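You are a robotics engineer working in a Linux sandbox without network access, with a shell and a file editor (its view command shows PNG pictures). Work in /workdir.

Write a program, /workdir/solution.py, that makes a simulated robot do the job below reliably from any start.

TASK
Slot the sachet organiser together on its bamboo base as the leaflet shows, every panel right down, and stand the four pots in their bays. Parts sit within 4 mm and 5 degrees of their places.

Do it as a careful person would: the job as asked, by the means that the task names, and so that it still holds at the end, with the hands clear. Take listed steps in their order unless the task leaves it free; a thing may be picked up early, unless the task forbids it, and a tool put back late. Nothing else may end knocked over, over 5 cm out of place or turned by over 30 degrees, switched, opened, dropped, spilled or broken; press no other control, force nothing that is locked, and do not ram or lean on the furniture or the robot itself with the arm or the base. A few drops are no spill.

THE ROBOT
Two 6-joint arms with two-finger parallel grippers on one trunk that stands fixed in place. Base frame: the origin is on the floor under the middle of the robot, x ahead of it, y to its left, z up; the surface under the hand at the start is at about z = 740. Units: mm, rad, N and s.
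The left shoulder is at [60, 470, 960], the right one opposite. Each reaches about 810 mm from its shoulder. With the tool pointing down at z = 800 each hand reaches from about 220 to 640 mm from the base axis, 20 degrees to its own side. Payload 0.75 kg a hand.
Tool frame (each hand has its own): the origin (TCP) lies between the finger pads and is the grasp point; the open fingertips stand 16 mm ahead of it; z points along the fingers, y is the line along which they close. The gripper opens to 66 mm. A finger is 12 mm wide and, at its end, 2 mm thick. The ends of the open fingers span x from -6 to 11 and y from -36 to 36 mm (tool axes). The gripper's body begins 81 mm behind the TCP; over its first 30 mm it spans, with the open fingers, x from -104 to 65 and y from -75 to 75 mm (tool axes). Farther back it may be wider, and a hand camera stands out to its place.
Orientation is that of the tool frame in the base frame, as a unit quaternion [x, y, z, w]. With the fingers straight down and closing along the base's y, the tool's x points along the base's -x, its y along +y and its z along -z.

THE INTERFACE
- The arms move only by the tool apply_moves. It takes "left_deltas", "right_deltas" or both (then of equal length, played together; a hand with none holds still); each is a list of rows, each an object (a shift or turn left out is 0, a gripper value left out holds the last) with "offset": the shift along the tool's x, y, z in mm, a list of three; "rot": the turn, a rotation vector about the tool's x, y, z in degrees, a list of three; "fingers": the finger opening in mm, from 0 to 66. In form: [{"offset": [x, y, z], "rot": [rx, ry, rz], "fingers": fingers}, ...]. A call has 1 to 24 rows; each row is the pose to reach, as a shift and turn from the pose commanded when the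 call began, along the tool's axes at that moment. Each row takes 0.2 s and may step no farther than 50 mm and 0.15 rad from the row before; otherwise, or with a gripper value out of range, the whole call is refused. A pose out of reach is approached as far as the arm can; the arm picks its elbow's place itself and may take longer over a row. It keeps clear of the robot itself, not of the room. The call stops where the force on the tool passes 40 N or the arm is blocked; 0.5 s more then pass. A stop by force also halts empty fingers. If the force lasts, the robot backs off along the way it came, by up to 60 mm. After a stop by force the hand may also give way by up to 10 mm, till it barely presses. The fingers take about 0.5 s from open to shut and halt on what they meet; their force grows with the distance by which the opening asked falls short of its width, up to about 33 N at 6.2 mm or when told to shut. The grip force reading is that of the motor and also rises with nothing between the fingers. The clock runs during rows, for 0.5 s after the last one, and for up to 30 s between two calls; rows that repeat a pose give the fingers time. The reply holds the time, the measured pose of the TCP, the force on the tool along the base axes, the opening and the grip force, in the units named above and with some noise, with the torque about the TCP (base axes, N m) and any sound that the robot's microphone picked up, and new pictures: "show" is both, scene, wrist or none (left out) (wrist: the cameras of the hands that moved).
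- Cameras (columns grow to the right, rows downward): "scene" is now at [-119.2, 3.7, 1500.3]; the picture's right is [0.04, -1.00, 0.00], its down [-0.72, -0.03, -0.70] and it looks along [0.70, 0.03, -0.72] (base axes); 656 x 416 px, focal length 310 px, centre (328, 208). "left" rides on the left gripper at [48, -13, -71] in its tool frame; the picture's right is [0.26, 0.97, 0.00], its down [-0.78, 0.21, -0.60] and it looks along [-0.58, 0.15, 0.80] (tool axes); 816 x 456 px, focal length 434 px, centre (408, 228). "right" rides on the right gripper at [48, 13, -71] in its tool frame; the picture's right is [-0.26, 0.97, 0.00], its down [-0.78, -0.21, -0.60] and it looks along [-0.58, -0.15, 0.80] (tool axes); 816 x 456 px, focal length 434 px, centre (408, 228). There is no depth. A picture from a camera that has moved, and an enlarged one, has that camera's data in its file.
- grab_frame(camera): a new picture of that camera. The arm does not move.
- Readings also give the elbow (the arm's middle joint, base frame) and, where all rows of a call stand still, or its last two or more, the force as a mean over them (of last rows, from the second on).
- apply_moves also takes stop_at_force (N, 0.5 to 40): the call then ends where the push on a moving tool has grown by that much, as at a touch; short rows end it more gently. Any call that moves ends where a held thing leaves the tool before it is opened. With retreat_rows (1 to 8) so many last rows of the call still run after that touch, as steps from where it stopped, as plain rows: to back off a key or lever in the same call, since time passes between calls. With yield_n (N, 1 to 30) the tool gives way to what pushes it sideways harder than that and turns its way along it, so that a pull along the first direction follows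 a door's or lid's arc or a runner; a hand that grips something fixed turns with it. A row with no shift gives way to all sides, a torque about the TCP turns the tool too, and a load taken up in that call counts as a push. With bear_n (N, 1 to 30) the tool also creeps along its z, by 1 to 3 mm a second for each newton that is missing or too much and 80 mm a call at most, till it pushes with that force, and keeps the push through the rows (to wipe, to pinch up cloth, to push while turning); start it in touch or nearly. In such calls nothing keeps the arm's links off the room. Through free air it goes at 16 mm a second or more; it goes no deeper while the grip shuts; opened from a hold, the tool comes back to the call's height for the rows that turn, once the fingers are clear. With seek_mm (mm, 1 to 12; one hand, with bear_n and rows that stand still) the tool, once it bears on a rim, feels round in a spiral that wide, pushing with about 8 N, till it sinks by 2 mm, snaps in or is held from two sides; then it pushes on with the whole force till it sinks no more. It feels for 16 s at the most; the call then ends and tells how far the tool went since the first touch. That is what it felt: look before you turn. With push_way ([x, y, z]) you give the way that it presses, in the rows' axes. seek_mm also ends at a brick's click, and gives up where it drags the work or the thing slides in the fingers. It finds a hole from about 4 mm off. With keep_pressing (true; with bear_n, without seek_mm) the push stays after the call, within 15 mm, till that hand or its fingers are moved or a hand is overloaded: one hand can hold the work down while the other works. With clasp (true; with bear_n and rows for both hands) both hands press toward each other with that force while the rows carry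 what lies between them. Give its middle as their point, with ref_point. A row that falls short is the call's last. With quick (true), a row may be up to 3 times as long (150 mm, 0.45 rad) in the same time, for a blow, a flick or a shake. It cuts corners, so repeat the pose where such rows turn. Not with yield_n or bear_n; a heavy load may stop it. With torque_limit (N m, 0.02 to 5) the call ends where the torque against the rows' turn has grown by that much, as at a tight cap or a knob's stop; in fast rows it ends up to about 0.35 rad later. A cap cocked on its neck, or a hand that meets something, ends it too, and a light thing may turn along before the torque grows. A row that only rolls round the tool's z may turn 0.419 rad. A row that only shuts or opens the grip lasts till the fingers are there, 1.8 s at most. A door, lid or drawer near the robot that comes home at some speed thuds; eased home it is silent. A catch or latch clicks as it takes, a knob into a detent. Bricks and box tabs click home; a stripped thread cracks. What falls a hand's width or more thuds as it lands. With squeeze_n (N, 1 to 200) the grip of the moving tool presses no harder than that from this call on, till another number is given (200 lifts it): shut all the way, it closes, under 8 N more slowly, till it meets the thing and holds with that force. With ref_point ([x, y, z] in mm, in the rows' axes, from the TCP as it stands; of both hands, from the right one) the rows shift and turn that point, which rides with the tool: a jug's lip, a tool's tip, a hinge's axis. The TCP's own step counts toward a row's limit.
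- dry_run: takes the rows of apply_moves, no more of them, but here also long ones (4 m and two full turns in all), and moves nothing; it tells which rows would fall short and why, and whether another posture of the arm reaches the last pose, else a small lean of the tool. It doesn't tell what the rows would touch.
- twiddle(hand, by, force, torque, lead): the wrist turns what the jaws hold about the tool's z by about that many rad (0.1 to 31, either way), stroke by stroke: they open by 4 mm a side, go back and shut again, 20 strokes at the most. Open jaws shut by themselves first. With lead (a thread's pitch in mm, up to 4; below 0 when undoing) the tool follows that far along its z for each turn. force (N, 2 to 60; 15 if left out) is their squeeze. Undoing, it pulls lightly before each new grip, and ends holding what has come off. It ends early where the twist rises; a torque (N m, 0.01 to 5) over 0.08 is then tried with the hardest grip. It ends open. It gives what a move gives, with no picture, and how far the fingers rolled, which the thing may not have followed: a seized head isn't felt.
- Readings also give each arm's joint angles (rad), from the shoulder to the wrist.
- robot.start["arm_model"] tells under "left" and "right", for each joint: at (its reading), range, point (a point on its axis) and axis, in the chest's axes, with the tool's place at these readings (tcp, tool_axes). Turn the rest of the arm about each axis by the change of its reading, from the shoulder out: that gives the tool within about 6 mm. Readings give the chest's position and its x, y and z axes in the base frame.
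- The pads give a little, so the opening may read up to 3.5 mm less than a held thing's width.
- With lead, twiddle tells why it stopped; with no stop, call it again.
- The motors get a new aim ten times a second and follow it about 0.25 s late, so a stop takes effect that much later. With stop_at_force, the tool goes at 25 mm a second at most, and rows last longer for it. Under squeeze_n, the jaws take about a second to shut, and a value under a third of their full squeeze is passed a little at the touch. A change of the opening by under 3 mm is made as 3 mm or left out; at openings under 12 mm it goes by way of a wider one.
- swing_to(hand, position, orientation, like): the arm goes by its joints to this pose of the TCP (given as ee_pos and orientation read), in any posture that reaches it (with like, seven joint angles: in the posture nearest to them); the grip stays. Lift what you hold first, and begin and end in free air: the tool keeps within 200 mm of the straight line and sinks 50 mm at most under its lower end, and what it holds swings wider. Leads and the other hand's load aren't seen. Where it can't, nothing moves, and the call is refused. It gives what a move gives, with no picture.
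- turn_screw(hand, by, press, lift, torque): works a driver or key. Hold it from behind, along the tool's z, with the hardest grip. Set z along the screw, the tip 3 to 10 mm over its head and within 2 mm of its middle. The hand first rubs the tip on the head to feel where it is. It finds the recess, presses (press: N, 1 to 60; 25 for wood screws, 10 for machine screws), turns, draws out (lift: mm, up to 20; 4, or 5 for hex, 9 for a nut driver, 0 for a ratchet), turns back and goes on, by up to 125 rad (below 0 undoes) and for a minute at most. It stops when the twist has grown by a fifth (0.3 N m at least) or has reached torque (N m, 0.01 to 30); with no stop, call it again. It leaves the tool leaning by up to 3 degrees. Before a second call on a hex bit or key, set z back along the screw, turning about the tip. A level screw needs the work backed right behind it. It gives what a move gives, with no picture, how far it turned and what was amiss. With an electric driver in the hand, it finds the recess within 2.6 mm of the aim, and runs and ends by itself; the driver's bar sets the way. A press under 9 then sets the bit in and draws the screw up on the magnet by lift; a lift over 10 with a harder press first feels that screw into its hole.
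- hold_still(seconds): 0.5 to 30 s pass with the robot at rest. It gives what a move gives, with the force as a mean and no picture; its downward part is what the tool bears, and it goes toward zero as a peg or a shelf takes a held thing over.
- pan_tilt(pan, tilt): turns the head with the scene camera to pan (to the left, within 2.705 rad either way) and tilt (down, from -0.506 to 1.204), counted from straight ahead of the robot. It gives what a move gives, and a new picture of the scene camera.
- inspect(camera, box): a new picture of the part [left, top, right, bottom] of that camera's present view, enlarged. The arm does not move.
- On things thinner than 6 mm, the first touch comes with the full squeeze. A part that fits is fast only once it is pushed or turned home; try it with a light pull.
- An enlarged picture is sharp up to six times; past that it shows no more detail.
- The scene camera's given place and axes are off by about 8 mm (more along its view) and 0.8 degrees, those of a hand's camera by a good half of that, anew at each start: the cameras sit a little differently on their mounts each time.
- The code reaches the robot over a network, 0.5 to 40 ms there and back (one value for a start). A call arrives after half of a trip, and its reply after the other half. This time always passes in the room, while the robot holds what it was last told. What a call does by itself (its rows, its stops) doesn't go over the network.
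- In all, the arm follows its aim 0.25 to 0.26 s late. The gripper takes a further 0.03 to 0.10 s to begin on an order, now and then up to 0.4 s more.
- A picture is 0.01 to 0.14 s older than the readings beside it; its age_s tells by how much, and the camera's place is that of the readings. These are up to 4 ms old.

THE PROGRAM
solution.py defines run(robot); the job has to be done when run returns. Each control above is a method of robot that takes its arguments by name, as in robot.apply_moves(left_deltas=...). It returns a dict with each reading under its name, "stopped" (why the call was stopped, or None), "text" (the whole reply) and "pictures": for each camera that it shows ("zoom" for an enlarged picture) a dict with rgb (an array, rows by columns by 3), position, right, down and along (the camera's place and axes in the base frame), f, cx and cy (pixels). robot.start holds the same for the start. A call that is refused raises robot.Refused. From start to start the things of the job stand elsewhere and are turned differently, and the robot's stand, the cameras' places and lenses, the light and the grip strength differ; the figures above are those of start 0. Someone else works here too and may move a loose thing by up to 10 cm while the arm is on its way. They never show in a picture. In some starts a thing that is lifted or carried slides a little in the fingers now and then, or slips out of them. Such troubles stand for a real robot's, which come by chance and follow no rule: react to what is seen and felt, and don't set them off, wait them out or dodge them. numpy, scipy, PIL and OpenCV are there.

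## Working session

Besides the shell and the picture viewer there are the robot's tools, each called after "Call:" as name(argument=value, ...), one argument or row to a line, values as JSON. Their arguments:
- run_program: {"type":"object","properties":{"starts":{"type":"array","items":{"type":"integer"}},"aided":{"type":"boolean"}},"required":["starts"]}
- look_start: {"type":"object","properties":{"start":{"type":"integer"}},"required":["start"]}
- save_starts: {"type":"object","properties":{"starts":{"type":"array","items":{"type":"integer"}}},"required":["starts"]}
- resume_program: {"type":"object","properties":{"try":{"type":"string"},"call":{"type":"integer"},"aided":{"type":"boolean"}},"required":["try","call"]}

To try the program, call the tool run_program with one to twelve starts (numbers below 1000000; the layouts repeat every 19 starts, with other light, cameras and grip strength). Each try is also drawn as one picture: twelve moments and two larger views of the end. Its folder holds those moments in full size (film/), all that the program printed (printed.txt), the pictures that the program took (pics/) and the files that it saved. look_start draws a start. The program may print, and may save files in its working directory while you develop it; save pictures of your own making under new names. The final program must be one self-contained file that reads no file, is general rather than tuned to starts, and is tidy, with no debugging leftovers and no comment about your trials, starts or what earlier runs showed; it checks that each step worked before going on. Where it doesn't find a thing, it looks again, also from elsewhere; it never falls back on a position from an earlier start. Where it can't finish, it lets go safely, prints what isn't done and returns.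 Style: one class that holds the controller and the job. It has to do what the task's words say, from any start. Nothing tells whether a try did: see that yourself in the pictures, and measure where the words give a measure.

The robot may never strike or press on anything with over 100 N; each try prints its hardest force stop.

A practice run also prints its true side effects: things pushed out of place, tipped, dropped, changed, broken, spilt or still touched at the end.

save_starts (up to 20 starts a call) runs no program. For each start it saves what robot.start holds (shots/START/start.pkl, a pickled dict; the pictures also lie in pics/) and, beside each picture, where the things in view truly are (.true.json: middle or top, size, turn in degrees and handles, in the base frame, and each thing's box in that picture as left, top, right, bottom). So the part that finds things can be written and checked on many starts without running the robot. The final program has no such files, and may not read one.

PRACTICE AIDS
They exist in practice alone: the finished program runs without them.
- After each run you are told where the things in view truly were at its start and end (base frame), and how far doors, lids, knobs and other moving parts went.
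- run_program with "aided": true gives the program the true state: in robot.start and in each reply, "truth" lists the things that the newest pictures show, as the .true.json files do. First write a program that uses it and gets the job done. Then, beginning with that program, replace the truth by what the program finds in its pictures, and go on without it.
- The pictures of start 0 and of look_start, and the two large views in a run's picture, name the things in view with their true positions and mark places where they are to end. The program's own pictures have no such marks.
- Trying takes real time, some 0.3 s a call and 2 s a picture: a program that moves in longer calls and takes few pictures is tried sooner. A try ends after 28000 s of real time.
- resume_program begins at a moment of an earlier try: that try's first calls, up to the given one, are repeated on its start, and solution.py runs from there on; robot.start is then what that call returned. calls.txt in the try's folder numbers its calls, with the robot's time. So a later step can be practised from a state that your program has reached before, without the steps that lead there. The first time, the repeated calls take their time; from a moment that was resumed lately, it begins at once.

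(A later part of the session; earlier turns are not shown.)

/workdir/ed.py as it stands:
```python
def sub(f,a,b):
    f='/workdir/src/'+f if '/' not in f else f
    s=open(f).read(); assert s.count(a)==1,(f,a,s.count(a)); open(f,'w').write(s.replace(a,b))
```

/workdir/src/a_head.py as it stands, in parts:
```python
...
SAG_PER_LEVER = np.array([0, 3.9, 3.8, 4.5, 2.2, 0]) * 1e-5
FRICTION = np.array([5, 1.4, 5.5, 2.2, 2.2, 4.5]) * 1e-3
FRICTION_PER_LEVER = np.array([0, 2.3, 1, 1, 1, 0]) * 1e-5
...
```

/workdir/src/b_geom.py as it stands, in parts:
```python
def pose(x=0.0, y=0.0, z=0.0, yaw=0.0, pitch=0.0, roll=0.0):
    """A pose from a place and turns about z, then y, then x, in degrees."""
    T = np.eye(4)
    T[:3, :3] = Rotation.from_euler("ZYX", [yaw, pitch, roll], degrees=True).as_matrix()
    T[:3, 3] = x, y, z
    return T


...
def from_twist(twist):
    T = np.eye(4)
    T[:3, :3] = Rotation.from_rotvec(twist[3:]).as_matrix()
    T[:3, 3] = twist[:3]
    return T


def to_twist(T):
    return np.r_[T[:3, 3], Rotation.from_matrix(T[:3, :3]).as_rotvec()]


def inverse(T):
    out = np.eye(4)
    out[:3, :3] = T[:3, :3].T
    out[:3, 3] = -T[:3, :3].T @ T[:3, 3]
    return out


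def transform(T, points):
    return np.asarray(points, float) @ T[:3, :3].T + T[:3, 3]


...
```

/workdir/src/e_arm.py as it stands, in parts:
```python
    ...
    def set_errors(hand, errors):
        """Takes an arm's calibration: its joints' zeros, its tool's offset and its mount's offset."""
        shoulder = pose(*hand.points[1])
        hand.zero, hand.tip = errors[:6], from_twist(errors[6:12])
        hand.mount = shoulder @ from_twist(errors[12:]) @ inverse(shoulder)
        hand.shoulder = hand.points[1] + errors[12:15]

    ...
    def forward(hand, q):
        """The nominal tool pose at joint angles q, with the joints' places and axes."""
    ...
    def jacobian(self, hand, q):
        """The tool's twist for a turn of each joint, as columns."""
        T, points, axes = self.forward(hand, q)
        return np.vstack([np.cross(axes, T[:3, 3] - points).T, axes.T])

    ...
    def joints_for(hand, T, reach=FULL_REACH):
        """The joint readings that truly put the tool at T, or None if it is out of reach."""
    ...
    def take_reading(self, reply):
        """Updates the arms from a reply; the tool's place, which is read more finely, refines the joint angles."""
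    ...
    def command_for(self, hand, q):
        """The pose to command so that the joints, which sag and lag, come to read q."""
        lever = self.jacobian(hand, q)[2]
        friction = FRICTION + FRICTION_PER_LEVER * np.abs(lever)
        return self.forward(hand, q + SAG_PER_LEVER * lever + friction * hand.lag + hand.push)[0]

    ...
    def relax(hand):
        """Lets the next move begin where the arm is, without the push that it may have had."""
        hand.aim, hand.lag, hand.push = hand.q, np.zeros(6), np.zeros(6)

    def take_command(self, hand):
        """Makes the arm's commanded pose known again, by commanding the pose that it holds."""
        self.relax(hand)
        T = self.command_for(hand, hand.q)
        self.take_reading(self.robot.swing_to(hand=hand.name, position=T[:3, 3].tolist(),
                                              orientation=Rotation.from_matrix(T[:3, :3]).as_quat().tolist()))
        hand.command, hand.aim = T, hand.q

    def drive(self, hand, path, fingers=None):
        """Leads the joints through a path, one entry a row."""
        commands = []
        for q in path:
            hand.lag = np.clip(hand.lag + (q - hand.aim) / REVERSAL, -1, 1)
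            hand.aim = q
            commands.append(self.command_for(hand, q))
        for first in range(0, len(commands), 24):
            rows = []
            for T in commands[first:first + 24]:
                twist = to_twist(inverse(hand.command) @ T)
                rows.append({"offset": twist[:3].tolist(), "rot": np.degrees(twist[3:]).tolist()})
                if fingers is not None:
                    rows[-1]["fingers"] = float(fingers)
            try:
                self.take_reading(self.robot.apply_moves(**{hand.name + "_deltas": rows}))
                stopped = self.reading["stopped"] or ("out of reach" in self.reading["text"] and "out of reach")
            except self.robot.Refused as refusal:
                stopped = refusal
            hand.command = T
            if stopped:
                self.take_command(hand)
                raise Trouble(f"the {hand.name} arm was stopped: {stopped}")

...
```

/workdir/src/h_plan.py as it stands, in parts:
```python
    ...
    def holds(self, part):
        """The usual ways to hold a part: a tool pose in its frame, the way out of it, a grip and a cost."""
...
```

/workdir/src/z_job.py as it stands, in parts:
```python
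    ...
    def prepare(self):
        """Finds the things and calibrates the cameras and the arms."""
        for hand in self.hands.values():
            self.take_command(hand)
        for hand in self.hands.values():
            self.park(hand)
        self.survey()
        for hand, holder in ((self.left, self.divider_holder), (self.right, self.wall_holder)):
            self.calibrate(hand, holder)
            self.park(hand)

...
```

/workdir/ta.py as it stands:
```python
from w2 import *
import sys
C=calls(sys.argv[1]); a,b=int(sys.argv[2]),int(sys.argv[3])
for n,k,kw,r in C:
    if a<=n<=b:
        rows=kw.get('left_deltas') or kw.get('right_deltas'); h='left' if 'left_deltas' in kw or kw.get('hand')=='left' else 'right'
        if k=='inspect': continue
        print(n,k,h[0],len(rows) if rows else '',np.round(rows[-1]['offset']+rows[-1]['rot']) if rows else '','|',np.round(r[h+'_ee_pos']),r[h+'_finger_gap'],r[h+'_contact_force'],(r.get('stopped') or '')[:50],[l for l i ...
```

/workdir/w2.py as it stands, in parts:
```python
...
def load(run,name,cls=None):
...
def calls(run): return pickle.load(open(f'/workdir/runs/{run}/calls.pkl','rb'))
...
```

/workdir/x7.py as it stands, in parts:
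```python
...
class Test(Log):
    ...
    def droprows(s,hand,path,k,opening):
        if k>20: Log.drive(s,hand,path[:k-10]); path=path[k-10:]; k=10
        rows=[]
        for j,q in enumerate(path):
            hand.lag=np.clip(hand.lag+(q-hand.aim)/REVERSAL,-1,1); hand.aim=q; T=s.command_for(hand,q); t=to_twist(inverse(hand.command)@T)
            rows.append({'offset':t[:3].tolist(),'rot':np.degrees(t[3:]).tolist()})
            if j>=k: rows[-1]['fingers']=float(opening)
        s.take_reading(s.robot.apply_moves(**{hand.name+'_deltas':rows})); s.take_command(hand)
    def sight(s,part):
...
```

```bash
cd /workdir && f(){ grep -v "checkpoint\|\] find \|STOCK" runs/026_start$1/log.txt | grep -B$3 -A$4 "$2" | cut -c1-200; echo; }; f 84 "does not go down" 12 8; f 86 "passed its limit" 8 14; f 87 "cannot reach" 3 5;  f 90 "does not go down" 14 4
```

```text
[320 492s] look base [-0.2 -0.1  0.   0.   0.   0.1] divide [ -0.    0.2   0.1 -18.5  -1.5  -0.3] l 0.9/1.3 r 0.3/0.4 | 0.93/957 0.93/328 min 0.75
[320 492s]   sight divider 0.4 [ 0.4  0.   0.2 -2.2  1.1 -0. ] []
[320 492s] PUT divider
[320 492s] TAKE divider left w4 tilt 25 tips [-21.2   0.   35.5] cost 5.4
[324 498s] look divide [ 0.  -0.   0.   0.   0.  -0.1] l 1.3/2.4 | 0.95/256 0.82/193 min 0.82
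[326 502s] grip left divider 3.0 32.7
[332 516s] look base [ 0.2 -0.1  0.   0.   0.   0.1] divide [-0.3 -0.   2.  -1.   0.6 -0.4] l 1.2/1.2 r 1.7/2.2 | 0.92/671 0.85/216 min 0.68
[332 516s]   sight divider 41.5 [-0.5 -2.7 34.7 -3.9 51.   1.3] [[-7.0, 12.6, -0.8]]
[343 530s]   settle 10 [ 0.9 -1.3  4.6]
[344 534s]   peck side -4.7 z -3.7 [-0.9, 0.6, 5.7]
[349 540s] look base [0.1 0.1 0.  0.  0.  0.1] divide [-0.7  1.2  0.2 17.4  8.7  0.7] l 0.4/1.0 r 1.1/1.5 | 0.92/538 0.70/206 min 0.70
[349 540s]   sight divider 14.9 [ 4.5 -9.4 14.6  9.2 -1.9 -0.1] [[-5.1, 8.8, 16.2]]
[349 540s] TROUBLE Trouble('the divider does not go down') at ['put_in', 'put_in']
[365 558s] PUT divider
[371 576s] look base [ 0.2 -0.   0.   0.   0.  -0.1] divide [ -1.5  -1.2  -1.3 -16.1  24.9  -1.5] l 1.5/1.3 r 1.8/2.4 | 0.94/654 0.82/224 min 0.72
[371 576s]   sight divider 41.5 [ -3.1  -4.7  31.2 -16.3  77.   -0.1] [[-7.7, 11.3, -0.1]]
[379 587s]   settle 7 [0.8 0.3 0.6]
[380 589s]   peck side 0.4 z -10.9 [-4.3, 5.3, 2.0]
[384 594s] look base [0.2 0.2 0.  0.  0.  0.4] divide [-0.3  0.6 -0.   8.7 -0.1  0.8] l 0.2/2.3 r 1.8/2.4 | 0.84/582 0.85/131 min 0.71
[384 594s]   sight divider 1.0 [-0.3 -0.5  0.6 10.3 -2.5 -1.4] [[-4.9, 8.7, 10.5]]
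[390 600s] look base [-0.  -0.   0.   0.   0.  -0.4] divide [ -0.1   0.3  -0.1 -11.6   2.7   1. ] l 0.3/2.0 r 0.8/0.9 | 0.83/644 0.80/278 min 0.78

[61 77s] TAKE green pot left w55 tilt 0 tips [ 0.  0. 99.] cost 1.0
[65 84s] look green  [1.  0.4 0.  0.  0.  5. ] l 1.0/3.4 | 0.98/201 min 0.98
[67 87s] grip left green pot 54.2 32.8
[75 101s] look green  [ 0.2  0.8  0.   0.   0.  -1.1] l 0.5/0.4 | 0.98/224 min 0.98
[76 105s] TAKE red pot right w55 tilt 0 tips [ 0.  0. 99.] cost 1.0
[80 111s] look red po [ 0.3  0.   0.   0.   0.  -1.9] r 0.3/2.4 | 0.97/235 min 0.97
[82 115s] grip right red pot 54.2 32.9
[87 132s] TROUBLE Trouble('the right arm was stopped: stopped in row 11 (right hand): the force on the tool passed its limit at 40 N (the readings are from after the stop); the commanded pose is now t
[104 154s] look-WIDE red po [ -0.2 -23.5   0.    0.    0.   -4. ] r 1.3/0.5 | 0.84/261 min 0.84
[105 157s] TAKE base left w57 tilt 0 tips [-31. -40.   5.] cost 2.4
[109 164s] look base [ 0. -0.  0.  0.  0.  0.] l 0.8/1.1 | 1.00/891 min 1.00
[113 169s]   settle 3 [ 0.9 -0.2 -0.4]
[114 172s]   peck side 0.2 z -5.6 [-4.8, 5.8, 7.7]
[115 173s] grip left base 56.9 32.6
[124 187s] look base [-0.7  1.3  0.   0.   0.   9.8] l 0.4/0.4 | 1.00/976 min 1.00
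[124 187s] PUT divider
[125 191s] TAKE divider left w4 tilt 15 tips [32.1  0.  55.5] cost 0.2
[129 196s] look divide [ 0.  -0.1  0.   0.   0.  -0.2] l 1.7/1.9 | 0.82/131 0.73/219 min 0.73
[132 201s] grip left divider 2.7 33.5
[137 206s] look base [-0.1  0.1  0.   0.   0.   0.5] divide [ 1.8 -0.   1.   0.4 -3.1  1.5] l 0.4/1.5 r 0.1/1.2 | 0.99/1003 0.82/313 min 0.82
[137 206s]   sight divider 39.6 [ 2.6  0.9 33.5  1.4 46.1 -0.6] [[1.6, -1.9, 2.1]]
[141 212s]   settle 3 [ 1.   0.  -0.6]

[365 550s] TAKE yellow pot right w55 tilt 40 tips [ 0.  0. 99.] cost 8.0
[369 561s] look yellow [ 0.5 -0.4  0.   0.   0.   2.9] r 3.1/2.0 | 0.99/149 min 0.99
[370 562s] grip right yellow pot 66.0 0.0
[370 562s] TROUBLE Trouble('the right hand cannot reach [ 614. -410.  851.]') at ['put_in', 'put_in', 'take', 'grip', 'grip', 'glide', 'glide', 'reachable']
[381 574s] PUT yellow pot
[382 580s] TAKE yellow pot right w55 tilt 40 tips [ 0.  0. 99.] cost 9.3
[386 587s] look yellow [ 0.9 -0.7  0.   0.   0.   1.6] r 2.6/2.6 | 1.00/145 min 1.00
[388 590s] grip right yellow pot 54.1 32.9
[394 605s] look base [-0.1 -0.   0.   0.   0.   0.1] yellow [-0.5  1.3 -0.3  5.3  2.4 -4.3] l 1.7/1.8 r 2.1/4.0 | 0.84/314 0.96/279 min 0.66

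[386 606s]   sight low wall 86.0 [ 2.9 -3.9 85.5 -2.7 -2.1 -2.9] [[-5.2, -11.7, -1.0]]
[395 617s]   settle 8 [ 2.9 -2.6  5.8  2.9 -2.2  2.4]
[399 620s] look base [ 0.  -0.4  0.   0.   0.  -1.2] low wa [-0.1  0.   0.2 -0.4  2.1 -1.3] l 0.3/1.8 r 0.6/0.9 | 0.78/676 0.73/449 min 0.63
[399 620s]   sight low wall 56.8 [ 0.6 -0.9 56.3  2.2  2.1  0. ] [[1.2, 4.1, 1.6]]
[408 632s]   settle 8 [ 1.5 -1.7  3.2  1.5 -1.8  2.4]
[412 635s] look base [-0.4 -0.1  0.   0.   0.  -0.7] low wa [ 0.3  0.1  0.1 -0.5  0.5  1.4] l 0.5/1.6 r 0.6/4.3 | 0.75/660 0.78/363 min 0.66
[412 635s]   sight low wall 31.4 [ 1.1 -0.6 30.7  2.1  3.  -0.1] [[0.6, 0.2, 9.6]]
[416 638s] look base [ 0.3  0.   0.   0.   0.  -0.7] low wa [-0.4  0.1  0.2 -1.   1.4 -0.7] l 0.7/1.8 r 0.5/2.8 | 0.80/675 0.72/410 min 0.49
[416 638s]   sight low wall 45.4 [ 1.6 -1.  43.1  4.9  9.4  5.7] [[-0.6, -0.7, -4.7]]
[425 651s]   settle 8 [ 1.3 -1.   2.   1.3 -1.4  0.9]
[429 653s] look base [-0.   0.   0.   0.   0.  -0.1] low wa [ 0.1  0.   0.6 -1.1  1.8 -2.9] l 0.9/1.9 r 0.7/3.0 | 0.75/664 0.81/351 min 0.64
[429 653s]   sight low wall 26.8 [ 1.  -0.5 25.7 -1.3  4.8 -2.1] [[-1.0, 2.1, 3.1]]
[433 657s] look base [ 0.1  0.1  0.   0.   0.  -0.3] low wa [-1.6  0.3  1.8 -1.9 -6.8  6.1] l 0.5/1.1 r 1.0/7.8 | 0.83/729 0.60/300 min 0.60
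[433 657s]   sight low wall 5.1 [  0.5   0.8   2.7  -0.1 -10.1   7.4] [[-4.3, -7.1, 9.8]]
[433 657s] TROUBLE Trouble('the low wall does not go down') at ['put_in', 'put_in']
[449 677s] PUT low wall
[455 692s] look base [ 1.2  0.1  0.   0.   0.  -3.9] low wa [ 1.3 -0.4 -2.4  4.4  7.2 -3.7] l 1.2/1.2 r 2.9/3.6 | 0.62/660 0.74/474 min 0.62
[455 692s]   sight low wall 81.7 [ 6.6 -3.8 80.7  3.9  3.9 -0.5] [[-7.1, -13.0, -1.9]]
[464 703s]   settle 8 [ 3.2 -0.1  6.2  3.3 -0.9  3.1]
```

```bash
cd /workdir && cat /tmp/syn_?.txt | wc -l; grep TROUBLE /tmp/syn_?.txt; cat /tmp/syn_?.txt | sed 's/.*max c//' | sort -n | tail -8 | tr '\n' ' '; grep -h "left the tool" runs/026*/log.txt -A12 | grep "TROUBLE\|RECOG" | cut -c1-30,130-330
```

```text
62
9.0  9.0  9.3  9.5  9.7  10.7  10.8  11.6  [102 148s] TROUBLE Trouble('th pose is now the measured one') at ['arrange', 'shift_pot', 'take', 'lift', 'glide', 'glide', 'follow', 'drive']
[127 180s] RECOGNISE yellow po.0, 767.0] yaw 151.0 tilt 90
[163 244s] TROUBLE Trouble('those is now the measured one') at ['put_in', 'put_in', 'travel', 'follow', 'drive']
[185 277s] RECOGNISE divider T] yaw 82.0 tilt 98
[479 729s] TROUBLE Trouble('th pose is now the measured one') at ['put_in', 'put_in', 'take', 'lift', 'glide', 'glide', 'follow', 'drive']
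[499 762s] RECOGNISE blue pot 9.0] yaw 131.0 tilt 0
[184 284s] TROUBLE Trouble('those is now the measured one') at ['put_in', 'put_in', 'travel', 'follow', 'drive']
[206 319s] RECOGNISE divider T] yaw -108.0 tilt 11
[119 194s] TROUBLE Trouble('those is now the measured one') at ['arrange', 'shift_pot', 'take', 'lift', 'glide', 'glide', 'follow', 'drive']
[140 229s] RECOGNISE yellow po9.0] yaw 27.0 tilt 0
```

```bash
cd /workdir && grep "passed its limit" runs/026_start86/log.txt | cut -c200-400; python3 ta.py 026_start86 81 92; cat > tb.py <<'E'
from w2 import *
import sys
np.set_printoptions(precision=1,suppress=True,linewidth=200)
C=calls(sys.argv[1]); a,b=int(sys.argv[2]),int(sys.argv[3]); o=load(sys.argv[1],'prepared')
for n,k,kw,r in C:
    if a<=n<=b and k=='apply_moves':
        rows=kw.get('left_deltas') or kw.get('right_deltas'); h='left' if 'left_deltas' in kw else 'right'; H=o.hands[h]
        q=np.array(r[h+'_joint angles'])[H.moving]; T=o.forward(H,q)[0]
        print(n,h[0],len(rows),np.r_[rows[-1]['offset'],rows[-1]['rot']],'|',np.array(r[h+'_ee_pos']),(q*1000).astype(int),'reach %.0f'%np.linalg.norm(transform(T,H.wrist)-H.points[1]),r[h+'_contact_force'])
E
python3 tb.py 026_start90 382 396;  python3 tb.py 026_start84 329 346
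```

```text
the measured one') at ['arrange', 'shift_pot', 'glide', 'glide', 'follow', 'drive']
81 apply_moves r 8 [-1. -5. 30.  0.  0.  0.] | [331. -62. 854.] 65.9 [0.8, 0.9, 1.9]  []
82 apply_moves r 4 [-3.  2. -7. -0. -1. -0.] | [331. -62. 853.] 54.2 [1.1, 0.0, 0.5]  []
83 apply_moves r 9 [ -1.  -0. -49.  -0.  -1.  -0.] | [330. -63. 891.] 54.2 [0.8, 0.0, -4.3]  []
84 apply_moves r 24 [ 345. -275.  -83.    0.    1.   62.] | [ 336. -498.  987.] 54.2 [5.4, 0.3, 0.8]  []
85 apply_moves r 6 [ 52.  -9. 108.   0.   0.  -0.] | [ 281. -497.  882.] 54.2 [2.3, 0.0, -0.9]  []
86 apply_moves r 11 [ 1.  0. 36.  0.  1.  0.] | [ 288. -498.  861.] 54.2 [1.1, 0.9, 1.6] stopped in row 11 (right hand): the force on the t []
87 swing_to r   | [ 288. -498.  861.] 54.2 [1.0, 0.8, -0.7]  []
88 apply_moves l 9 [ -3.   3. -40.  -0.  -0.  -0.] | [ 297.  566. 1164.] 65.9 [-4.1, -0.6, -5.2]  []
89 apply_moves r 9 [ -3.   0. -44.  -0.  -1.  -0.] | [ 288. -498.  902.] 54.2 [1.5, 1.5, -3.7]  []
90 apply_moves l 4 [ 4. -6. 45.  1.  1.  1.] | [ 297.  564. 1121.] 65.9 [4.5, 1.7, 3.4]  []
91 apply_moves r 12 [ -14.  -55. -215.    0.    3.   -7.] | [ 290. -554. 1117.] 54.2 [-3.2, 2.7, -5.3]  []
382 r 24 [  17.1  192.8 -107.8  -28.9    1.7  -80.7] | [368.6  39.4 946.9] [ 974  724  874  166 1283 -606] reach 571 [-7.2, -10.9, -2.9]
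383 r 5 [-46.   46.7  65.8   0.2  -0.4   0. ] | [326.7 104.1 898. ] [1098  934  644  126 1279 -471] reach 591 [-5.2, -11.7, -1.0]
387 r 5 [10.5 -1.2 11.7 -0.9  0.9 -0.2] | [326.1 102.6 886.3] [1098  935  679  126 1251 -482] reach 588 [2.4, 4.7, 0.6]
388 r 3 [ -8.2   1.6 -16.6   0.6  -1.5  -0.2] | [324.2 102.1 886.5] [1098  937  675  133 1262 -482] reach 589 [1.0, 2.5, -3.0]
389 r 3 [-1.  -1.1 -2.9  0.4 -0.5  0. ] | [325.1 103.4 890.2] [1098  923  693  133 1241 -483] reach 587 [5.7, 12.2, -0.9]
390 r 3 [-0.7  0.6 -0.6  0.  -0.1 -0.1] | [325.  103.2 890.5] [1098  922  693  133 1241 -483] reach 587 [3.3, 8.4, -1.7]
391 r 3 [-0.2  0.4  0.  -0.  -0.  -0. ] | [324.9 103.1 891.8] [1098  918  695  133 1241 -483] reach 587 [7.3, 15.4, -0.4]
392 r 3 [-0.1  0.3  0.  -0.  -0.  -0. ] | [324.9 103.1 892. ] [1098  918  695  133 1241 -483] reach 587 [5.2, 10.2, -1.9]
393 r 3 [-0.2  0.4  0.  -0.  -0.  -0. ] | [324.8 103.1 892.2] [1098  918  696  133 1241 -483] reach 587 [5.1, 9.9, -1.7]
394 r 3 [ 0.3  0.2  0.8 -0.   0.1 -0. ] | [324.9 103.1 892.5] [1098  918  696  133 1241 -483] reach 587 [3.3, 7.7, -1.9]
395 r 3 [ 0.4  0.6  1.5 -0.1  0.1 -0. ] | [325.1 103.5 891.4] [1098  916  702  133 1232 -483] reach 587 [6.6, 13.9, -0.8]
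396 r 11 [15.6  0.4 34.3 -1.   2.   0.1] | [324.3 102.1 868.9] [1098  937  737  138 1196 -492] reach 584 [1.2, 4.1, 1.6]
329 l 9 [ 53.3 -74.7 114.7   0.    0.2   0.5] | [401.7 -40.9 839. ] [1059  984  744 -255 1250 1136] reach 583 [-7.0, 12.6, -0.8]
333 l 7 [ 5.   6.4 19.  -1.1  0.5 -0. ] | [400.9 -38.1 821.4] [1059 1004  761 -260 1229 1145] reach 582 [-5.1, 7.7, 0.1]
334 l 3 [ -6.6  -4.5 -17.7   1.7  -0.6  -0.2] | [401.6 -39.2 822.3] [1059 1004  761 -258 1225 1145] reach 582 [5.9, -12.7, -3.7]
335 l 3 [-0.6  0.5 -2.1  0.2 -0.  -0. ] | [401.5 -38.9 823.4] [1058 1000  761 -258 1227 1143] reach 582 [3.5, -7.2, -3.9]
336 l 3 [-1.  -0.9 -1.5  0.3 -0.2  0. ] | [401.8 -40.6 827.9] [1058  993  763 -257 1222 1143] reach 582 [5.8, -11.6, -3.4]
337 l 3 [ 1.1 -1.  -0.3 -0.3 -0.3  0.4] | [401.9 -40.6 828.1] [1058  993  763 -257 1222 1143] reach 582 [6.8, -10.1, -2.4]
338 l 3 [-0.1 -0.  -0.1 -0.1 -0.2  0.1] | [403.9 -39.6 829. ] [1058  991  763 -269 1222 1145] reach 582 [3.4, -6.7, -3.2]
339 l 3 [ 2.7 -0.5  1.8  0.   0.5 -0.1] | [403.5 -40.1 828.3] [1058  991  766 -265 1218 1143] reach 581 [6.3, -12.9, -3.0]
340 l 3 [ 0.1 -0.3 -2.1  0.1 -0.2  0.2] | [402.1 -39.7 827.8] [1058  990  768 -260 1218 1143] reach 581 [7.8, -14.2, -3.2]
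341 l 3 [-2.4  1.   0.2  0.   0.1 -0.3] | [401.9 -39.3 828.1] [1058  990  770 -260 1222 1143] reach 581 [0.3, 0.1, -3.1]
342 l 3 [ 3.7  1.6  8.3 -0.7  0.4  0.2] | [402.  -39.6 828.2] [1058  990  770 -258 1220 1143] reach 581 [-2.0, 3.1, -1.4]
343 l 3 [-2.  -0.4 -3.7  0.3 -0.1 -0.2] | [402.1 -39.5 831.1] [1058  990  759 -257 1232 1141] reach 582 [-2.9, 3.8, -0.7]
344 l 15 [11.3  3.8 25.5 -1.6  0.7  0.1] | [400.4 -42.3 818.5] [1065 1010  763 -269 1208 1154] reach 582 [-0.9, 0.6, 5.7]
345 l 24 [ 9.5 -2.9 18.4 -0.4 -4.9 -0. ] | [402.9 -46.5 814.9] [1093 1004  812 -379 1140 1241] reach 577 [-5.5, 8.5, 17.2]
346 l 1 [ 0.2  0.   0.6 -0.  -0.  -0. ] | [403.1 -46.7 814.9] [1093 1004  812 -379 1140 1241] reach 577 [-5.1, 8.8, 16.2]
```

```bash
cd /workdir && cat > tb.py <<'E'
from w2 import *
import sys
np.set_printoptions(precision=1,suppress=True,linewidth=200)
def joints(run):
    C=calls(run); o=load(run,'prepared'); cmd={}
    for H in o.hands.values(): o.set_errors(H,np.zeros(18)); H.correction=np.eye(4)
    for n,k,kw,r in C:
        if k=='swing_to':
            T=pose(*kw['position']); T[:3,:3]=Rotation.from_quat(kw['orientation']).as_matrix(); cmd[kw['hand']]=T
        if k=='apply_moves':
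            rows=kw.get('left_deltas') or kw.get('right_deltas'); h='left' if 'left_deltas' in kw else 'right'; H=o.hands[h]
            cmd[h]=cmd[h]@from_twist(np.r_[rows[-1]['offset'],np.radians(rows[-1]['rot'])])
            q=np.array(r[h+'_joint angles'])[H.moving]; qc=o.joints_for(H,cmd[h],606)
            if qc is not None: yield n,h,len(rows),q,qc,o.jacobian(H,q)[2],r
if __name__=='__main__':
  a,b=int(sys.argv[2]),int(sys.argv[3])
  for n,h,m,q,qc,lever,r in joints(sys.argv[1]):
    if a<=n<=b: print(n,h[0],m,(q*1000).round().astype(int),'cmd-q',((qc-q)*1000).round().astype(int),'sag',(SAG_PER_LEVER*lever*1000).round().astype(int),'fr',((FRICTION+FRICTION_PER_LEVER*abs(lever))*1000).round().astype(int))
E
python3 tb.py 026_start90 382 396;  python3 tb.py 026_start84 329 345
```

```text
382 r 24 [ 974  724  874  166 1283 -606] cmd-q [  6 -20   1  -3 -13   7] sag [  0 -23 -13   1  -1   0] fr [ 5 15  9  3  3  5]
383 r 5 [1098  934  644  126 1279 -471] cmd-q [ 10 -26  14  -3 -23   7] sag [  0 -25 -14   1  -1   0] fr [ 5 16  9  2  3  5]
387 r 5 [1098  935  679  126 1251 -482] cmd-q [  1 -30  30   9 -20  -4] sag [  0 -25 -13   1  -1   0] fr [ 5 16  9  2  3  5]
388 r 3 [1098  937  675  133 1262 -482] cmd-q [  5 -62  34   2 -31   0] sag [  0 -25 -13   1  -1   0] fr [ 5 16  9  2  3  5]
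389 r 3 [1098  923  693  133 1241 -483] cmd-q [  4 -58  29   0 -22   1] sag [  0 -25 -14   1  -1   0] fr [ 5 16  9  2  3  5]
390 r 3 [1098  922  693  133 1241 -483] cmd-q [  6 -58  28   0 -22   1] sag [  0 -25 -14   1  -1   0] fr [ 5 16  9  2  3  5]
391 r 3 [1098  918  695  133 1241 -483] cmd-q [  6 -54  26   0 -22   1] sag [  0 -25 -14   1  -1   0] fr [ 5 16  9  2  3  5]
392 r 3 [1098  918  695  133 1241 -483] cmd-q [  7 -54  26   0 -22   1] sag [  0 -25 -14   1  -1   0] fr [ 5 16  9  2  3  5]
393 r 3 [1098  918  696  133 1241 -483] cmd-q [  7 -54  25   0 -22   1] sag [  0 -25 -14   1  -1   0] fr [ 5 16  9  2  3  5]
394 r 3 [1098  918  696  133 1241 -483] cmd-q [  8 -53  25   0 -22   1] sag [  0 -25 -14   1  -1   0] fr [ 5 16  9  2  3  5]
395 r 3 [1098  916  702  133 1232 -483] cmd-q [  9 -49  19   0 -13   1] sag [  0 -25 -14   1  -1   0] fr [ 5 16  9  2  3  5]
396 r 11 [1098  937  737  138 1196 -492] cmd-q [  5 -23  12   0 -11  -2] sag [  0 -25 -13   1  -1   0] fr [ 5 16  9  2  3  5]
329 l 9 [1059  984  744 -255 1250 1136] cmd-q [  4 -25   5 -10 -11   8] sag [  0 -24 -13  -2  -1   0] fr [ 5 15  9  3  3  5]
333 l 7 [1059 1005  761 -260 1229 1145] cmd-q [ -2 -27  16  -8 -16   7] sag [  0 -24 -12  -2  -1   0] fr [ 5 15  9  3  2  5]
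334 l 3 [1059 1004  761 -258 1225 1145] cmd-q [ -2 -57  16  -4 -12   0] sag [  0 -24 -12  -2  -1   0] fr [ 5 15  9  3  2  5]
335 l 3 [1058 1000  761 -258 1227 1143] cmd-q [ -2 -62  26  -3 -18   2] sag [  0 -24 -12  -2  -1   0] fr [ 5 15  9  3  2  5]
336 l 3 [1058  993  763 -257 1222 1143] cmd-q [ -2 -58  26  -4 -18   1] sag [  0 -24 -12  -2  -1   0] fr [ 5 15  9  3  3  5]
337 l 3 [1058  993  763 -257 1222 1143] cmd-q [  3 -55  20 -13 -13   1] sag [  0 -24 -12  -2  -1   0] fr [ 5 15  9  3  3  5]
338 l 3 [1058  991  763 -269 1222 1145] cmd-q [  4 -53  20  -4 -13  -1] sag [  0 -24 -13  -2  -1   0] fr [ 5 15  9  3  3  5]
339 l 3 [1058  991  766 -265 1218 1143] cmd-q [  5 -49  17   0  -9   2] sag [  0 -24 -13  -2  -1   0] fr [ 5 15  9  3  3  5]
340 l 3 [1058  990  768 -260 1218 1143] cmd-q [  7 -54  21  -8 -11   1] sag [  0 -24 -12  -2  -1   0] fr [ 5 15  9  3  3  5]
341 l 3 [1058  990  770 -260 1222 1143] cmd-q [  2 -54  16  -6 -14   1] sag [  0 -24 -12  -2  -1   0] fr [ 5 15  9  3  2  5]
342 l 3 [1058  990  770 -258 1220 1143] cmd-q [  3 -37  13  -8 -11   1] sag [  0 -24 -12  -2  -1   0] fr [ 5 15  9  3  2  5]
343 l 3 [1058  990  759 -257 1232 1141] cmd-q [  1 -45  25  -8 -24   3] sag [  0 -24 -12  -2  -1   0] fr [ 5 15  9  3  2  5]
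344 l 15 [1065 1011  763 -269 1208 1154] cmd-q [ -2 -21  25  -2 -16   6] sag [  0 -24 -12  -2  -1   0] fr [ 5 15  9  3  2  5]
345 l 24 [1093 1004  812 -379 1140 1241] cmd-q [  5  -1  41   0 -35  19] sag [  0 -24 -13  -3  -1   0] fr [ 5 16  9  3  3  5]
```

```bash
cd /workdir && cat > tc.py <<'E'
from tb import *
for run in sys.argv[1:]:
    o=load(run,'prepared')
    for H in o.hands.values(): o.set_errors(H,np.zeros(18))
    R={'left':[],'right':[]}
    for n,h,m,q,qc,lever,r in joints(run):
        H=o.hands[h]; A=o.forward(H,q)[0]; B=o.forward(H,qc-SAG_PER_LEVER*lever)[0]; w=transform(A,H.wrist)-H.points[1]; d=transform(B,H.wrist)-transform(A,H.wrist)
        R[h].append([n,np.linalg.norm(w),d@w/np.linalg.norm(w),*d,np.linalg.norm(A[:3,3]-r[h+'_ee_pos']),*((qc-SAG_PER_LEVER*lever-q)*1000)])
    for h,v in R.items():
        v=np.array(v); print(run,h,'FK miss %.1f max %.1f'%(v[:,6].mean(),v[:,6].max()))
        for a in range(0,700,70):
            s=v[(v[:,0]>=a)&(v[:,0]<a+70)]
            if len(s)>3: print('   ',a,len(s),'reach %.0f radial %.1f'%tuple(np.median(s[:,1:3],0)),'world',np.median(s[:,3:6],0),'joints',np.median(s[:,7:],0).round())
E
python3 tc.py 026_start90 026_start84
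```

```text
026_start90 left FK miss 0.5 max 1.1
    0 15 reach 386 radial -1.4 world [-1.3 -1.5 -2.5] joints [ 2. 11.  6. -1.  1.  1.]
    70 30 reach 473 radial 0.2 world [-0.5 -0.2  0.6] joints [-0. -4. -1.  0. -1.  0.]
    140 45 reach 382 radial -0.5 world [-0.3 -0.1 -0.6] joints [ 0.  2.  2. -0. -1.  2.]
    210 40 reach 429 radial -0.7 world [-0.2  0.  -1.6] joints [ 0.  9.  3.  1. -1.  1.]
    280 16 reach 543 radial 0.3 world [ 0.6 -0.2 -2.3] joints [-1.  5. -2.  0.  2.  0.]
    560 26 reach 514 radial 0.4 world [ 0.4 -1.1 -3.7] joints [ 1. 10. -3.  1. -2.  1.]
    630 29 reach 446 radial -0.3 world [ 0.4 -0.5 -2.3] joints [-0.  9.  1.  2. -1.  1.]
026_start90 right FK miss 0.5 max 1.2
    0 11 reach 517 radial -0.1 world [-1.6  3.4 -3.1] joints [ 5.  9.  1. -0. -4.  6.]
    70 17 reach 509 radial -0.9 world [-0.8  0.  -2.5] joints [ 1. -0.  5.  1.  0. -0.]
    280 33 reach 565 radial -3.5 world [-9.5  2.1  2.1] joints [ 16. -17.  27.   4.  -9.  -4.]
    350 44 reach 580 radial -3.2 world [-4.8 -1.7  5.6] joints [  5. -25.  33.  -0. -17.   0.]
    420 37 reach 579 radial -2.7 world [-4.3 -0.8  1.7] joints [  6. -21.  29.  -0. -14.   0.]
    490 46 reach 493 radial -3.9 world [-5.3 -1.   1. ] joints [  8. -14.  21.   0.  -8.   1.]
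    560 13 reach 536 radial -3.8 world [-2.9 -2.3 -1.9] joints [  1.  -5.  23.   2. -14.  -3.]
026_start84 left FK miss 0.5 max 1.3
    0 15 reach 461 radial -1.1 world [-0.2 -1.7 -3.3] joints [ 3. 10.  7. -1. -1.  2.]
    70 13 reach 436 radial -0.1 world [-1.2  0.3 -0.4] joints [-1. -2.  0. -1.  2. -1.]
    140 46 reach 491 radial -2.2 world [-2.4  0.6  0.2] joints [ 1. -8. 14. -2. -2. -0.]
    210 42 reach 532 radial -2.6 world [-1.9  1.1  0.2] joints [ 0. -0. 17. -3. -5. -0.]
    280 56 reach 549 radial -3.1 world [-2.4  1.9  5.6] joints [  2. -22.  27.  -4. -10.   1.]
    350 19 reach 574 radial -2.6 world [-3.2  1.1 -0.5] joints [  3.  -7.  25.  -6. -12.   3.]
    560 39 reach 530 radial -2.5 world [-2.4  1.2  0.3] joints [ -0. -12.  16.  -2.  -4.  -2.]
    630 6 reach 501 radial -1.3 world [-2.   0.7 -1.2] joints [ 0. -3.  7. -3. -3. -0.]
026_start84 right FK miss 0.6 max 1.4
    0 11 reach 539 radial -0.1 world [-0.4  3.  -2.9] joints [ 4. 11.  0. -0.  1.  2.]
    70 29 reach 524 radial -0.2 world [-0.5 -0.2 -0.4] joints [-0. -1.  1.  0. -1.  1.]
    140 6 reach 542 radial 0.0 world [-1.  -0.5 -0.3] joints [-3. -2. -0. -2. -1.  1.]
    350 19 reach 558 radial -0.6 world [ 0.5 -0.1 -4. ] joints [-0. 11.  4.  3. -2. -1.]
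    420 33 reach 505 radial -1.2 world [ 0. -1. -0.] joints [-1.  0.  9.  1. -3. -2.]
    490 36 reach 529 radial -0.5 world [ 0.1 -0.2 -3.5] joints [-0.  6.  4. -0. -2.  0.]
```

```bash
cd /workdir && cat > td.py <<'E'
from tb import *
run=sys.argv[1]; hh=sys.argv[2]; a,b=int(sys.argv[3]),int(sys.argv[4])
J={n:(h,m,q,qc,lever) for n,h,m,q,qc,lever,r in joints(run)}
for n,k,kw,r in calls(run):
    if a<=n<=b and k not in('inspect','grab_frame'):
        j=J.get(n); print(n,k[:5],(j[0][0]+str(j[1])) if j else kw.get('hand',''),np.array(r[hh+'_ee_pos']),(np.array(r[hh+'_joint angles'])*1000).round().astype(int),((j[3]-j[2]-SAG_PER_LEVER*j[4])*1000).round().astype(int) if j and j[0]==hh else '',(r.get('stopped') or '')[:40])
E
python3 td.py 026_start90 right 100 150; python3 td.py 026_start84 left 92 135
```

```text
100 apply r7 [ 560.3 -228.8  852.7] [ 504  623    0 1391 -208  829  503] [ 6 14  5 -3  6  8] 
101 apply r4 [ 560.1 -228.8  852.3] [ 504  623    0 1391 -209  829  504] [ 0  0  0  1  0 -1] 
102 apply r9 [ 559.5 -227.6  890.3] [ 506  574    0 1340 -187  932  475] [  0 -18  -7  -5   1   2] 
103 apply r24 [285.   33.1 882.5] [1251  614    0 1304 -335 1014  942] [ 1 12  6  1  3  1] 
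104 apply r1 [278.7  33.3 877.2] [1264  620    0 1312 -340 1014  958] [ 2  7  9  2 -7 -2] 
105 apply r11 [279.7  35.1 851.2] [1264  656    0 1342 -360  942  984] [  0  16  16   4 -13   3] 
106 apply r4 [279.5  33.9 849.7] [1264  658    0 1344 -361  942  984] [ 0 -2 -3  1 -1  0] 
107 apply r4 [279.6  34.1 849.9] [1264  658    0 1342 -361  942  984] [ 0 -2 -1  1 -1  0] 
108 apply r10 [279.9  35.5 895.4] [1265  602    0 1281 -339 1052  942] [  1 -16  -3   5   2  -5] 
111 apply r23 [ 290.  -552.8 1119.2] [-321 -351    0 1733  -30 1773 -298] [-5 -6 13  1  1 -8] 
112 apply l21 [ 289.6 -552.5 1118.5] [-323 -353    0 1735  -28 1775 -300]  
113 apply l6 [ 289.5 -552.5 1118.4] [-323 -353    0 1737  -28 1775 -300]  
116 apply l8 [ 289.3 -552.5 1118.3] [-323 -354    0 1737  -28 1775 -300]  
117 apply l4 [ 289.1 -552.5 1118.2] [-323 -354    0 1737  -28 1775 -300]  
118 apply l9 [ 288.7 -552.5 1118.3] [-323 -354    0 1738  -28 1775 -300]  stopped in row 9 (left hand): the held t
119 swing left [ 288.8 -552.5 1118.3] [-323 -354    0 1738  -28 1775 -300]  
120 apply r9 [ 290.9 -552.6 1158.6] [-321 -316    0 1566  -30 1908 -293] [-1  3 -3  2  2 -5] 
121 apply l9 [ 291.1 -552.6 1159. ] [-321 -314    0 1564  -30 1908 -293]  
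122 apply l20 [ 291.3 -552.5 1159.5] [-319 -314    0 1560  -30 1908 -293]  
123 apply r4 [ 291.2 -553.6 1118.1] [-319 -347    0 1731  -33 1772 -293] [  2 -10  15  -1  -2 -11] 
130 apply l19 [ 290.8 -553.4 1116.8] [-319 -347    0 1737  -33 1770 -295]  
132 apply l12 [ 290.6 -553.3 1116.6] [-319 -349    0 1738  -35 1770 -295]  
134 apply l17 [ 290.4 -553.3 1116.5] [-319 -349    0 1740  -35 1768 -295]  
135 apply r19 [ 266.9  -76.9 1026.7] [1105  311    0 1265  -42 1587 -555] [11  8 -1  0 -4 -5] 
137 apply r12 [ 112.2  -49.1 1028.2] [1541  147    0 1508 -204 1386  944] [ 15 -13  20  -4 -10  17] 
139 apply r20 [ 290.8 -552.4 1118.3] [-319 -351    0 1733  -30 1772 -295] [ -7  -6  13   1   2 -11] 
141 apply l21 [ 289.4 -552.2 1117.9] [-319 -354    0 1738  -30 1773 -297]  
142 apply l6 [ 289.3 -552.2 1117.8] [-319 -354    0 1738  -30 1773 -297]  
145 apply l3 [ 289.2 -552.2 1117.8] [-319 -354    0 1738  -30 1773 -297]  
146 apply l7 [ 289.1 -552.2 1117.7] [-321 -354    0 1740  -30 1773 -297]  
147 apply l4 [ 289.  -552.2 1117.7] [-321 -354    0 1740  -30 1773 -297]  
148 apply l9 [ 288.9 -552.2 1117.7] [-321 -354    0 1740  -30 1773 -297]  
149 apply l16 [ 288.7 -552.2 1117.7] [-321 -356    0 1740  -30 1773 -297]  
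150 apply l11 [ 288.6 -552.3 1117.7] [-321 -356    0 1740  -30 1773 -297]  
92 apply r10 [ 300.2  557.  1122.4] [-422 -346    0 1719   98 1738 -435]  
95 apply r10 [ 300.1  557.1 1122.5] [-422 -346    0 1719   98 1738 -435]  
96 apply r6 [ 300.1  557.1 1122.6] [-422 -346    0 1719   98 1738 -435]  
99 apply r8 [ 300.1  557.1 1122.7] [-422 -346    0 1717   98 1738 -435]  
100 apply r4 [ 300.1  557.1 1122.7] [-422 -346    0 1717   98 1738 -435]  
101 apply r9 [ 300.4  557.3 1122.8] [-422 -346    0 1717   98 1737 -435]  stopped in row 9 (right hand): the held 
102 swing right [ 300.4  557.3 1122.8] [-422 -346    0 1719   98 1735 -435]  
103 apply l9 [ 300.2  557.8 1162.3] [-426 -309    0 1550   99 1869 -433] [ -3   6 -10   0   2  -1] 
104 apply r9 [ 300.3  557.9 1162.8] [-426 -309    0 1548   99 1871 -433]  
105 apply l4 [ 300.4  556.8 1117.9] [-415 -339    0 1730   89 1733 -431] [ 0 -5  6  1  2 -2] 
106 apply r16 [ 300.4  555.8 1117.3] [-415 -340    0 1731   93 1733 -431]  
117 apply l19 [ 323.4   47.7 1028.6] [ 984  496    0  967   73 1658  567] [12  8  0 -5  0 10] 
119 apply l12 [ 405.8   61.6 1032.7] [ 794  511    0  951  201 1492 -660] [ -3   4   9  -1  -8 -11] 
121 apply l18 [ 300.5  556.9 1117.9] [-417 -339    0 1730   91 1733 -429] [-8 -5  6 -1  7 -1] 
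122 apply r12 [ 299.8  556.9 1117.2] [-417 -340    0 1731   91 1735 -428]  
124 apply r12 [ 299.5  556.9 1116.9] [-417 -340    0 1733   91 1735 -426]  
126 apply r14 [ 299.4  556.9 1116.8] [-419 -340    0 1733   89 1735 -426]  
128 apply r17 [ 298.2  557.  1116.6] [-421 -342    0 1737   89 1735 -426]  
129 apply r6 [ 298.2  557.  1116.6] [-421 -344    0 1737   89 1735 -426]  
132 apply r3 [ 298.1  557.  1116.6] [-421 -344    0 1737   89 1735 -426]  
133 apply r7 [ 298.   557.1 1116.6] [-421 -344    0 1737   89 1735 -426]  
134 apply r4 [ 298.   557.1 1116.6] [-421 -344    0 1737   89 1735 -426]  
135 apply r9 [ 297.9  557.1 1116.6] [-421 -344    0 1737   89 1735 -426]  
```

```bash
cd /workdir && cat > /tmp/e9.py <<'E'
import sys; sys.path.insert(0,'/workdir')
from ed import sub
sub('e_arm.py','''    def take_command(self, hand):
        """Makes the arm's commanded pose known again, by commanding the pose that it holds."""
        self.relax(hand)
        T = self.command_for(hand, hand.q)
        self.take_reading(self.robot.swing_to(hand=hand.name, position=T[:3, 3].tolist(),
                                              orientation=Rotation.from_matrix(T[:3, :3]).as_quat().tolist()))
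        hand.command, hand.aim = T, hand.q
''','''    def take_command(self):
        """Makes both arms' commanded poses known, as a stop changes them, by commanding the poses that they hold."""
        for hand in self.hands.values():
            self.relax(hand)
            T = self.command_for(hand, hand.q)
            self.take_reading(self.robot.swing_to(hand=hand.name, position=T[:3, 3].tolist(),
                                                  orientation=Rotation.from_matrix(T[:3, :3]).as_quat().tolist()))
            hand.command, hand.aim = T, hand.q
''')
sub('e_arm.py','self.take_command(hand)','self.take_command()')
sub('z_job.py','''        for hand in self.hands.values():
            self.take_command(hand)
''','''        self.take_command()
''')
sub('/workdir/x7.py','s.take_command(hand)','s.take_command()')
E
python3 /tmp/e9.py; python3 tb.py 026_start87 364 392; cat > ta2.py <<'E'
from w2 import *
o=load('026_start87','trouble1'); H=o.right; p=o.pots[0]
print(to_twist(H.correction)*[1,1,1,1000,1000,1000], H.zero*1000)
for c in (H.correction,np.eye(4)):
  H.correction=c
  for h in o.holds(p):
    T=p.T@h.T; T0=inverse(H.correction@H.mount)@T@inverse(H.tip); r=np.linalg.norm(transform(T0,H.wrist)-H.points[1])
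    if r<615: print('tilt %.0f'%np.degrees(np.arccos(-T[2,2])),'reach %.0f'%r,o.joints_for(H,T,606))
E
python3 ta2.py; grep TROUBLE /tmp/syn_?.txt; cat /tmp/syn_?.txt | wc -l
```

```text
366 r 21 [  94  426 1674  131  332 -152] cmd-q [-3 -7 -4 -6 -5  4] sag [  0 -22 -15   0  -3   0] fr [ 5 14  9  2  3  5]
367 r 6 [  94  461 1693  162  278 -183] cmd-q [ -2  -7  -5 -20  -4  17] sag [  0 -22 -14   0  -3   0] fr [ 5 14  9  2  3  5]
370 r 3 [  96  456 1703  150  271 -173] cmd-q [  5 -35  -2  12  -8 -10] sag [  0 -22 -14   0  -3   0] fr [ 5 14  9  2  3  5]
371 l 9 [   56  -492  2445   730  1124 -1738] cmd-q [  0 -15 -17   4   1   8] sag [  0  -9 -12   5   0   0] fr [5 6 9 3 2 5]
372 r 9 [  96  382 1651  101  387 -129] cmd-q [ -1 -32 -14  12  -7  -5] sag [  0 -22 -15   0  -3   0] fr [ 5 14 10  2  4  5]
373 l 17 [-403 -353 1730   10 1724 -431] cmd-q [  2  -7 -13  -6   0  15] sag [  0 -10 -11   0   0   0] fr [5 7 9 2 2 5]
374 r 14 [-354 -337 1719   24 1742 -368] cmd-q [-12  -9  -5   1   4 -12] sag [  0 -10 -11   0   0   0] fr [5 7 8 2 2 5]
382 l 17 [   73  -408  2531   780   995 -1845] cmd-q [ -4 -10   4  16   0 -18] sag [  0  -9 -11   5   0   0] fr [5 6 8 3 2 5]
383 r 18 [ 346  988  642 -658 1637 1744] cmd-q [  1 -12 -10  -8  -4  10] sag [  0 -22 -11  -5   0   0] fr [ 5 14  8  3  2  5]
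384 r 6 [ 346  998  691 -658 1592 1784] cmd-q [ 1 -9 -2 -4 -1  4] sag [  0 -22 -10  -5   1   0] fr [ 5 14  8  3  2  5]
387 r 8 [ 346 1033  724 -656 1545 1824] cmd-q [ -1 -10   5  -7  -7  11] sag [  0 -22 -10  -5   1   0] fr [ 5 14  8  3  3  5]
388 r 4 [ 346 1033  728 -658 1543 1824] cmd-q [ -1 -21 -14  -4   3   0] sag [  0 -22 -10  -5   1   0] fr [ 5 14  8  3  3  5]
389 r 9 [ 346 1005  661 -656 1623 1759] cmd-q [  0 -47 -11 -10  -1  -1] sag [  0 -22 -10  -5   1   0] fr [ 5 14  8  3  2  5]
390 r 24 [ 627  621  951 -227 1131  445] cmd-q [  3 -27 -10   3  -9  -5] sag [  0 -24 -15  -2  -2   0] fr [ 5 15  9  3  3  5]
391 r 23 [ 955  700  923  450  922 -712] cmd-q [  6 -13 -12  -1 -10   6] sag [  0 -25 -16   3  -2   0] fr [ 5 16 10  3  3  5]
[ 0.27 -3.54  1.72 -2.41  2.56  0.17] [  0.64   4.22  -3.35 -24.32   9.45  14.74]
tilt 0 reach 582 [ 0.11  0.93  0.77  0.03  1.43 -0.06]
tilt 10 reach 544 [ 0.11  0.76  1.11  0.04  1.09 -0.06]
tilt 20 reach 507 [ 0.1   0.64  1.36  0.05  0.78 -0.08]
tilt 30 reach 471 [ 0.1   0.56  1.56  0.08  0.49 -0.11]
tilt 40 reach 438 None
tilt 50 reach 409 None
tilt 0 reach 578 [ 0.12  0.91  0.81  0.03  1.41 -1.62]
tilt 10 reach 580 [ 0.05  0.92  0.79  0.2   1.44 -1.71]
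tilt 20 reach 583 [-0.01  0.96  0.75  0.37  1.48 -1.79]
tilt 30 reach 588 [-0.07  1.02  0.69  0.54  1.55 -1.84]
tilt 40 reach 593 [-0.12  1.09  0.61  0.7   1.63 -1.88]
tilt 50 reach 600 None
tilt 0 reach 574 None
tilt 10 reach 610 None
tilt 0 reach 577 [0.1  0.9  0.82 0.03 1.41 1.51]
tilt 10 reach 576 [ 0.17  0.9   0.82 -0.15  1.4   1.6 ]
tilt 20 reach 577 [ 0.23  0.92  0.82 -0.32  1.42  1.69]
tilt 30 reach 579 [ 0.29  0.96  0.8  -0.49  1.46  1.77]
tilt 40 reach 582 [ 0.34  1.02  0.76 -0.65  1.52  1.84]
tilt 50 reach 587 [ 0.39  1.09  0.7  -0.81  1.59  1.88]
tilt 0 reach 585 [ 0.11  0.95  0.73  0.03  1.45 -0.06]
tilt 10 reach 547 [ 0.1   0.77  1.08  0.04  1.11 -0.06]
tilt 20 reach 510 [ 0.1   0.65  1.34  0.05  0.8  -0.08]
tilt 30 reach 474 [ 0.1   0.57  1.54  0.08  0.5  -0.11]
tilt 40 reach 441 [ 0.09  0.52  1.71  0.2   0.21 -0.23]
tilt 50 reach 412 None
tilt 0 reach 581 [ 0.11  0.92  0.77  0.02  1.43 -1.62]
tilt 10 reach 583 [ 0.05  0.94  0.75  0.2   1.46 -1.71]
tilt 20 reach 586 [-0.01  0.98  0.71  0.37  1.51 -1.78]
tilt 30 reach 591 [-0.07  1.04  0.65  0.54  1.57 -1.83]
tilt 40 reach 596 [-0.12  1.12  0.55  0.7   1.65 -1.86]
tilt 50 reach 603 None
tilt 0 reach 577 None
tilt 10 reach 613 None
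tilt 0 reach 580 [0.1  0.92 0.78 0.03 1.43 1.51]
tilt 10 reach 579 [ 0.17  0.92  0.79 -0.15  1.42  1.6 ]
tilt 20 reach 580 [ 0.23  0.94  0.79 -0.32  1.44  1.68]
tilt 30 reach 582 [ 0.29  0.97  0.77 -0.49  1.48  1.76]
tilt 40 reach 585 [ 0.34  1.03  0.73 -0.66  1.54  1.82]
tilt 50 reach 589 [ 0.39  1.1   0.67 -0.81  1.6   1.86]
66
```

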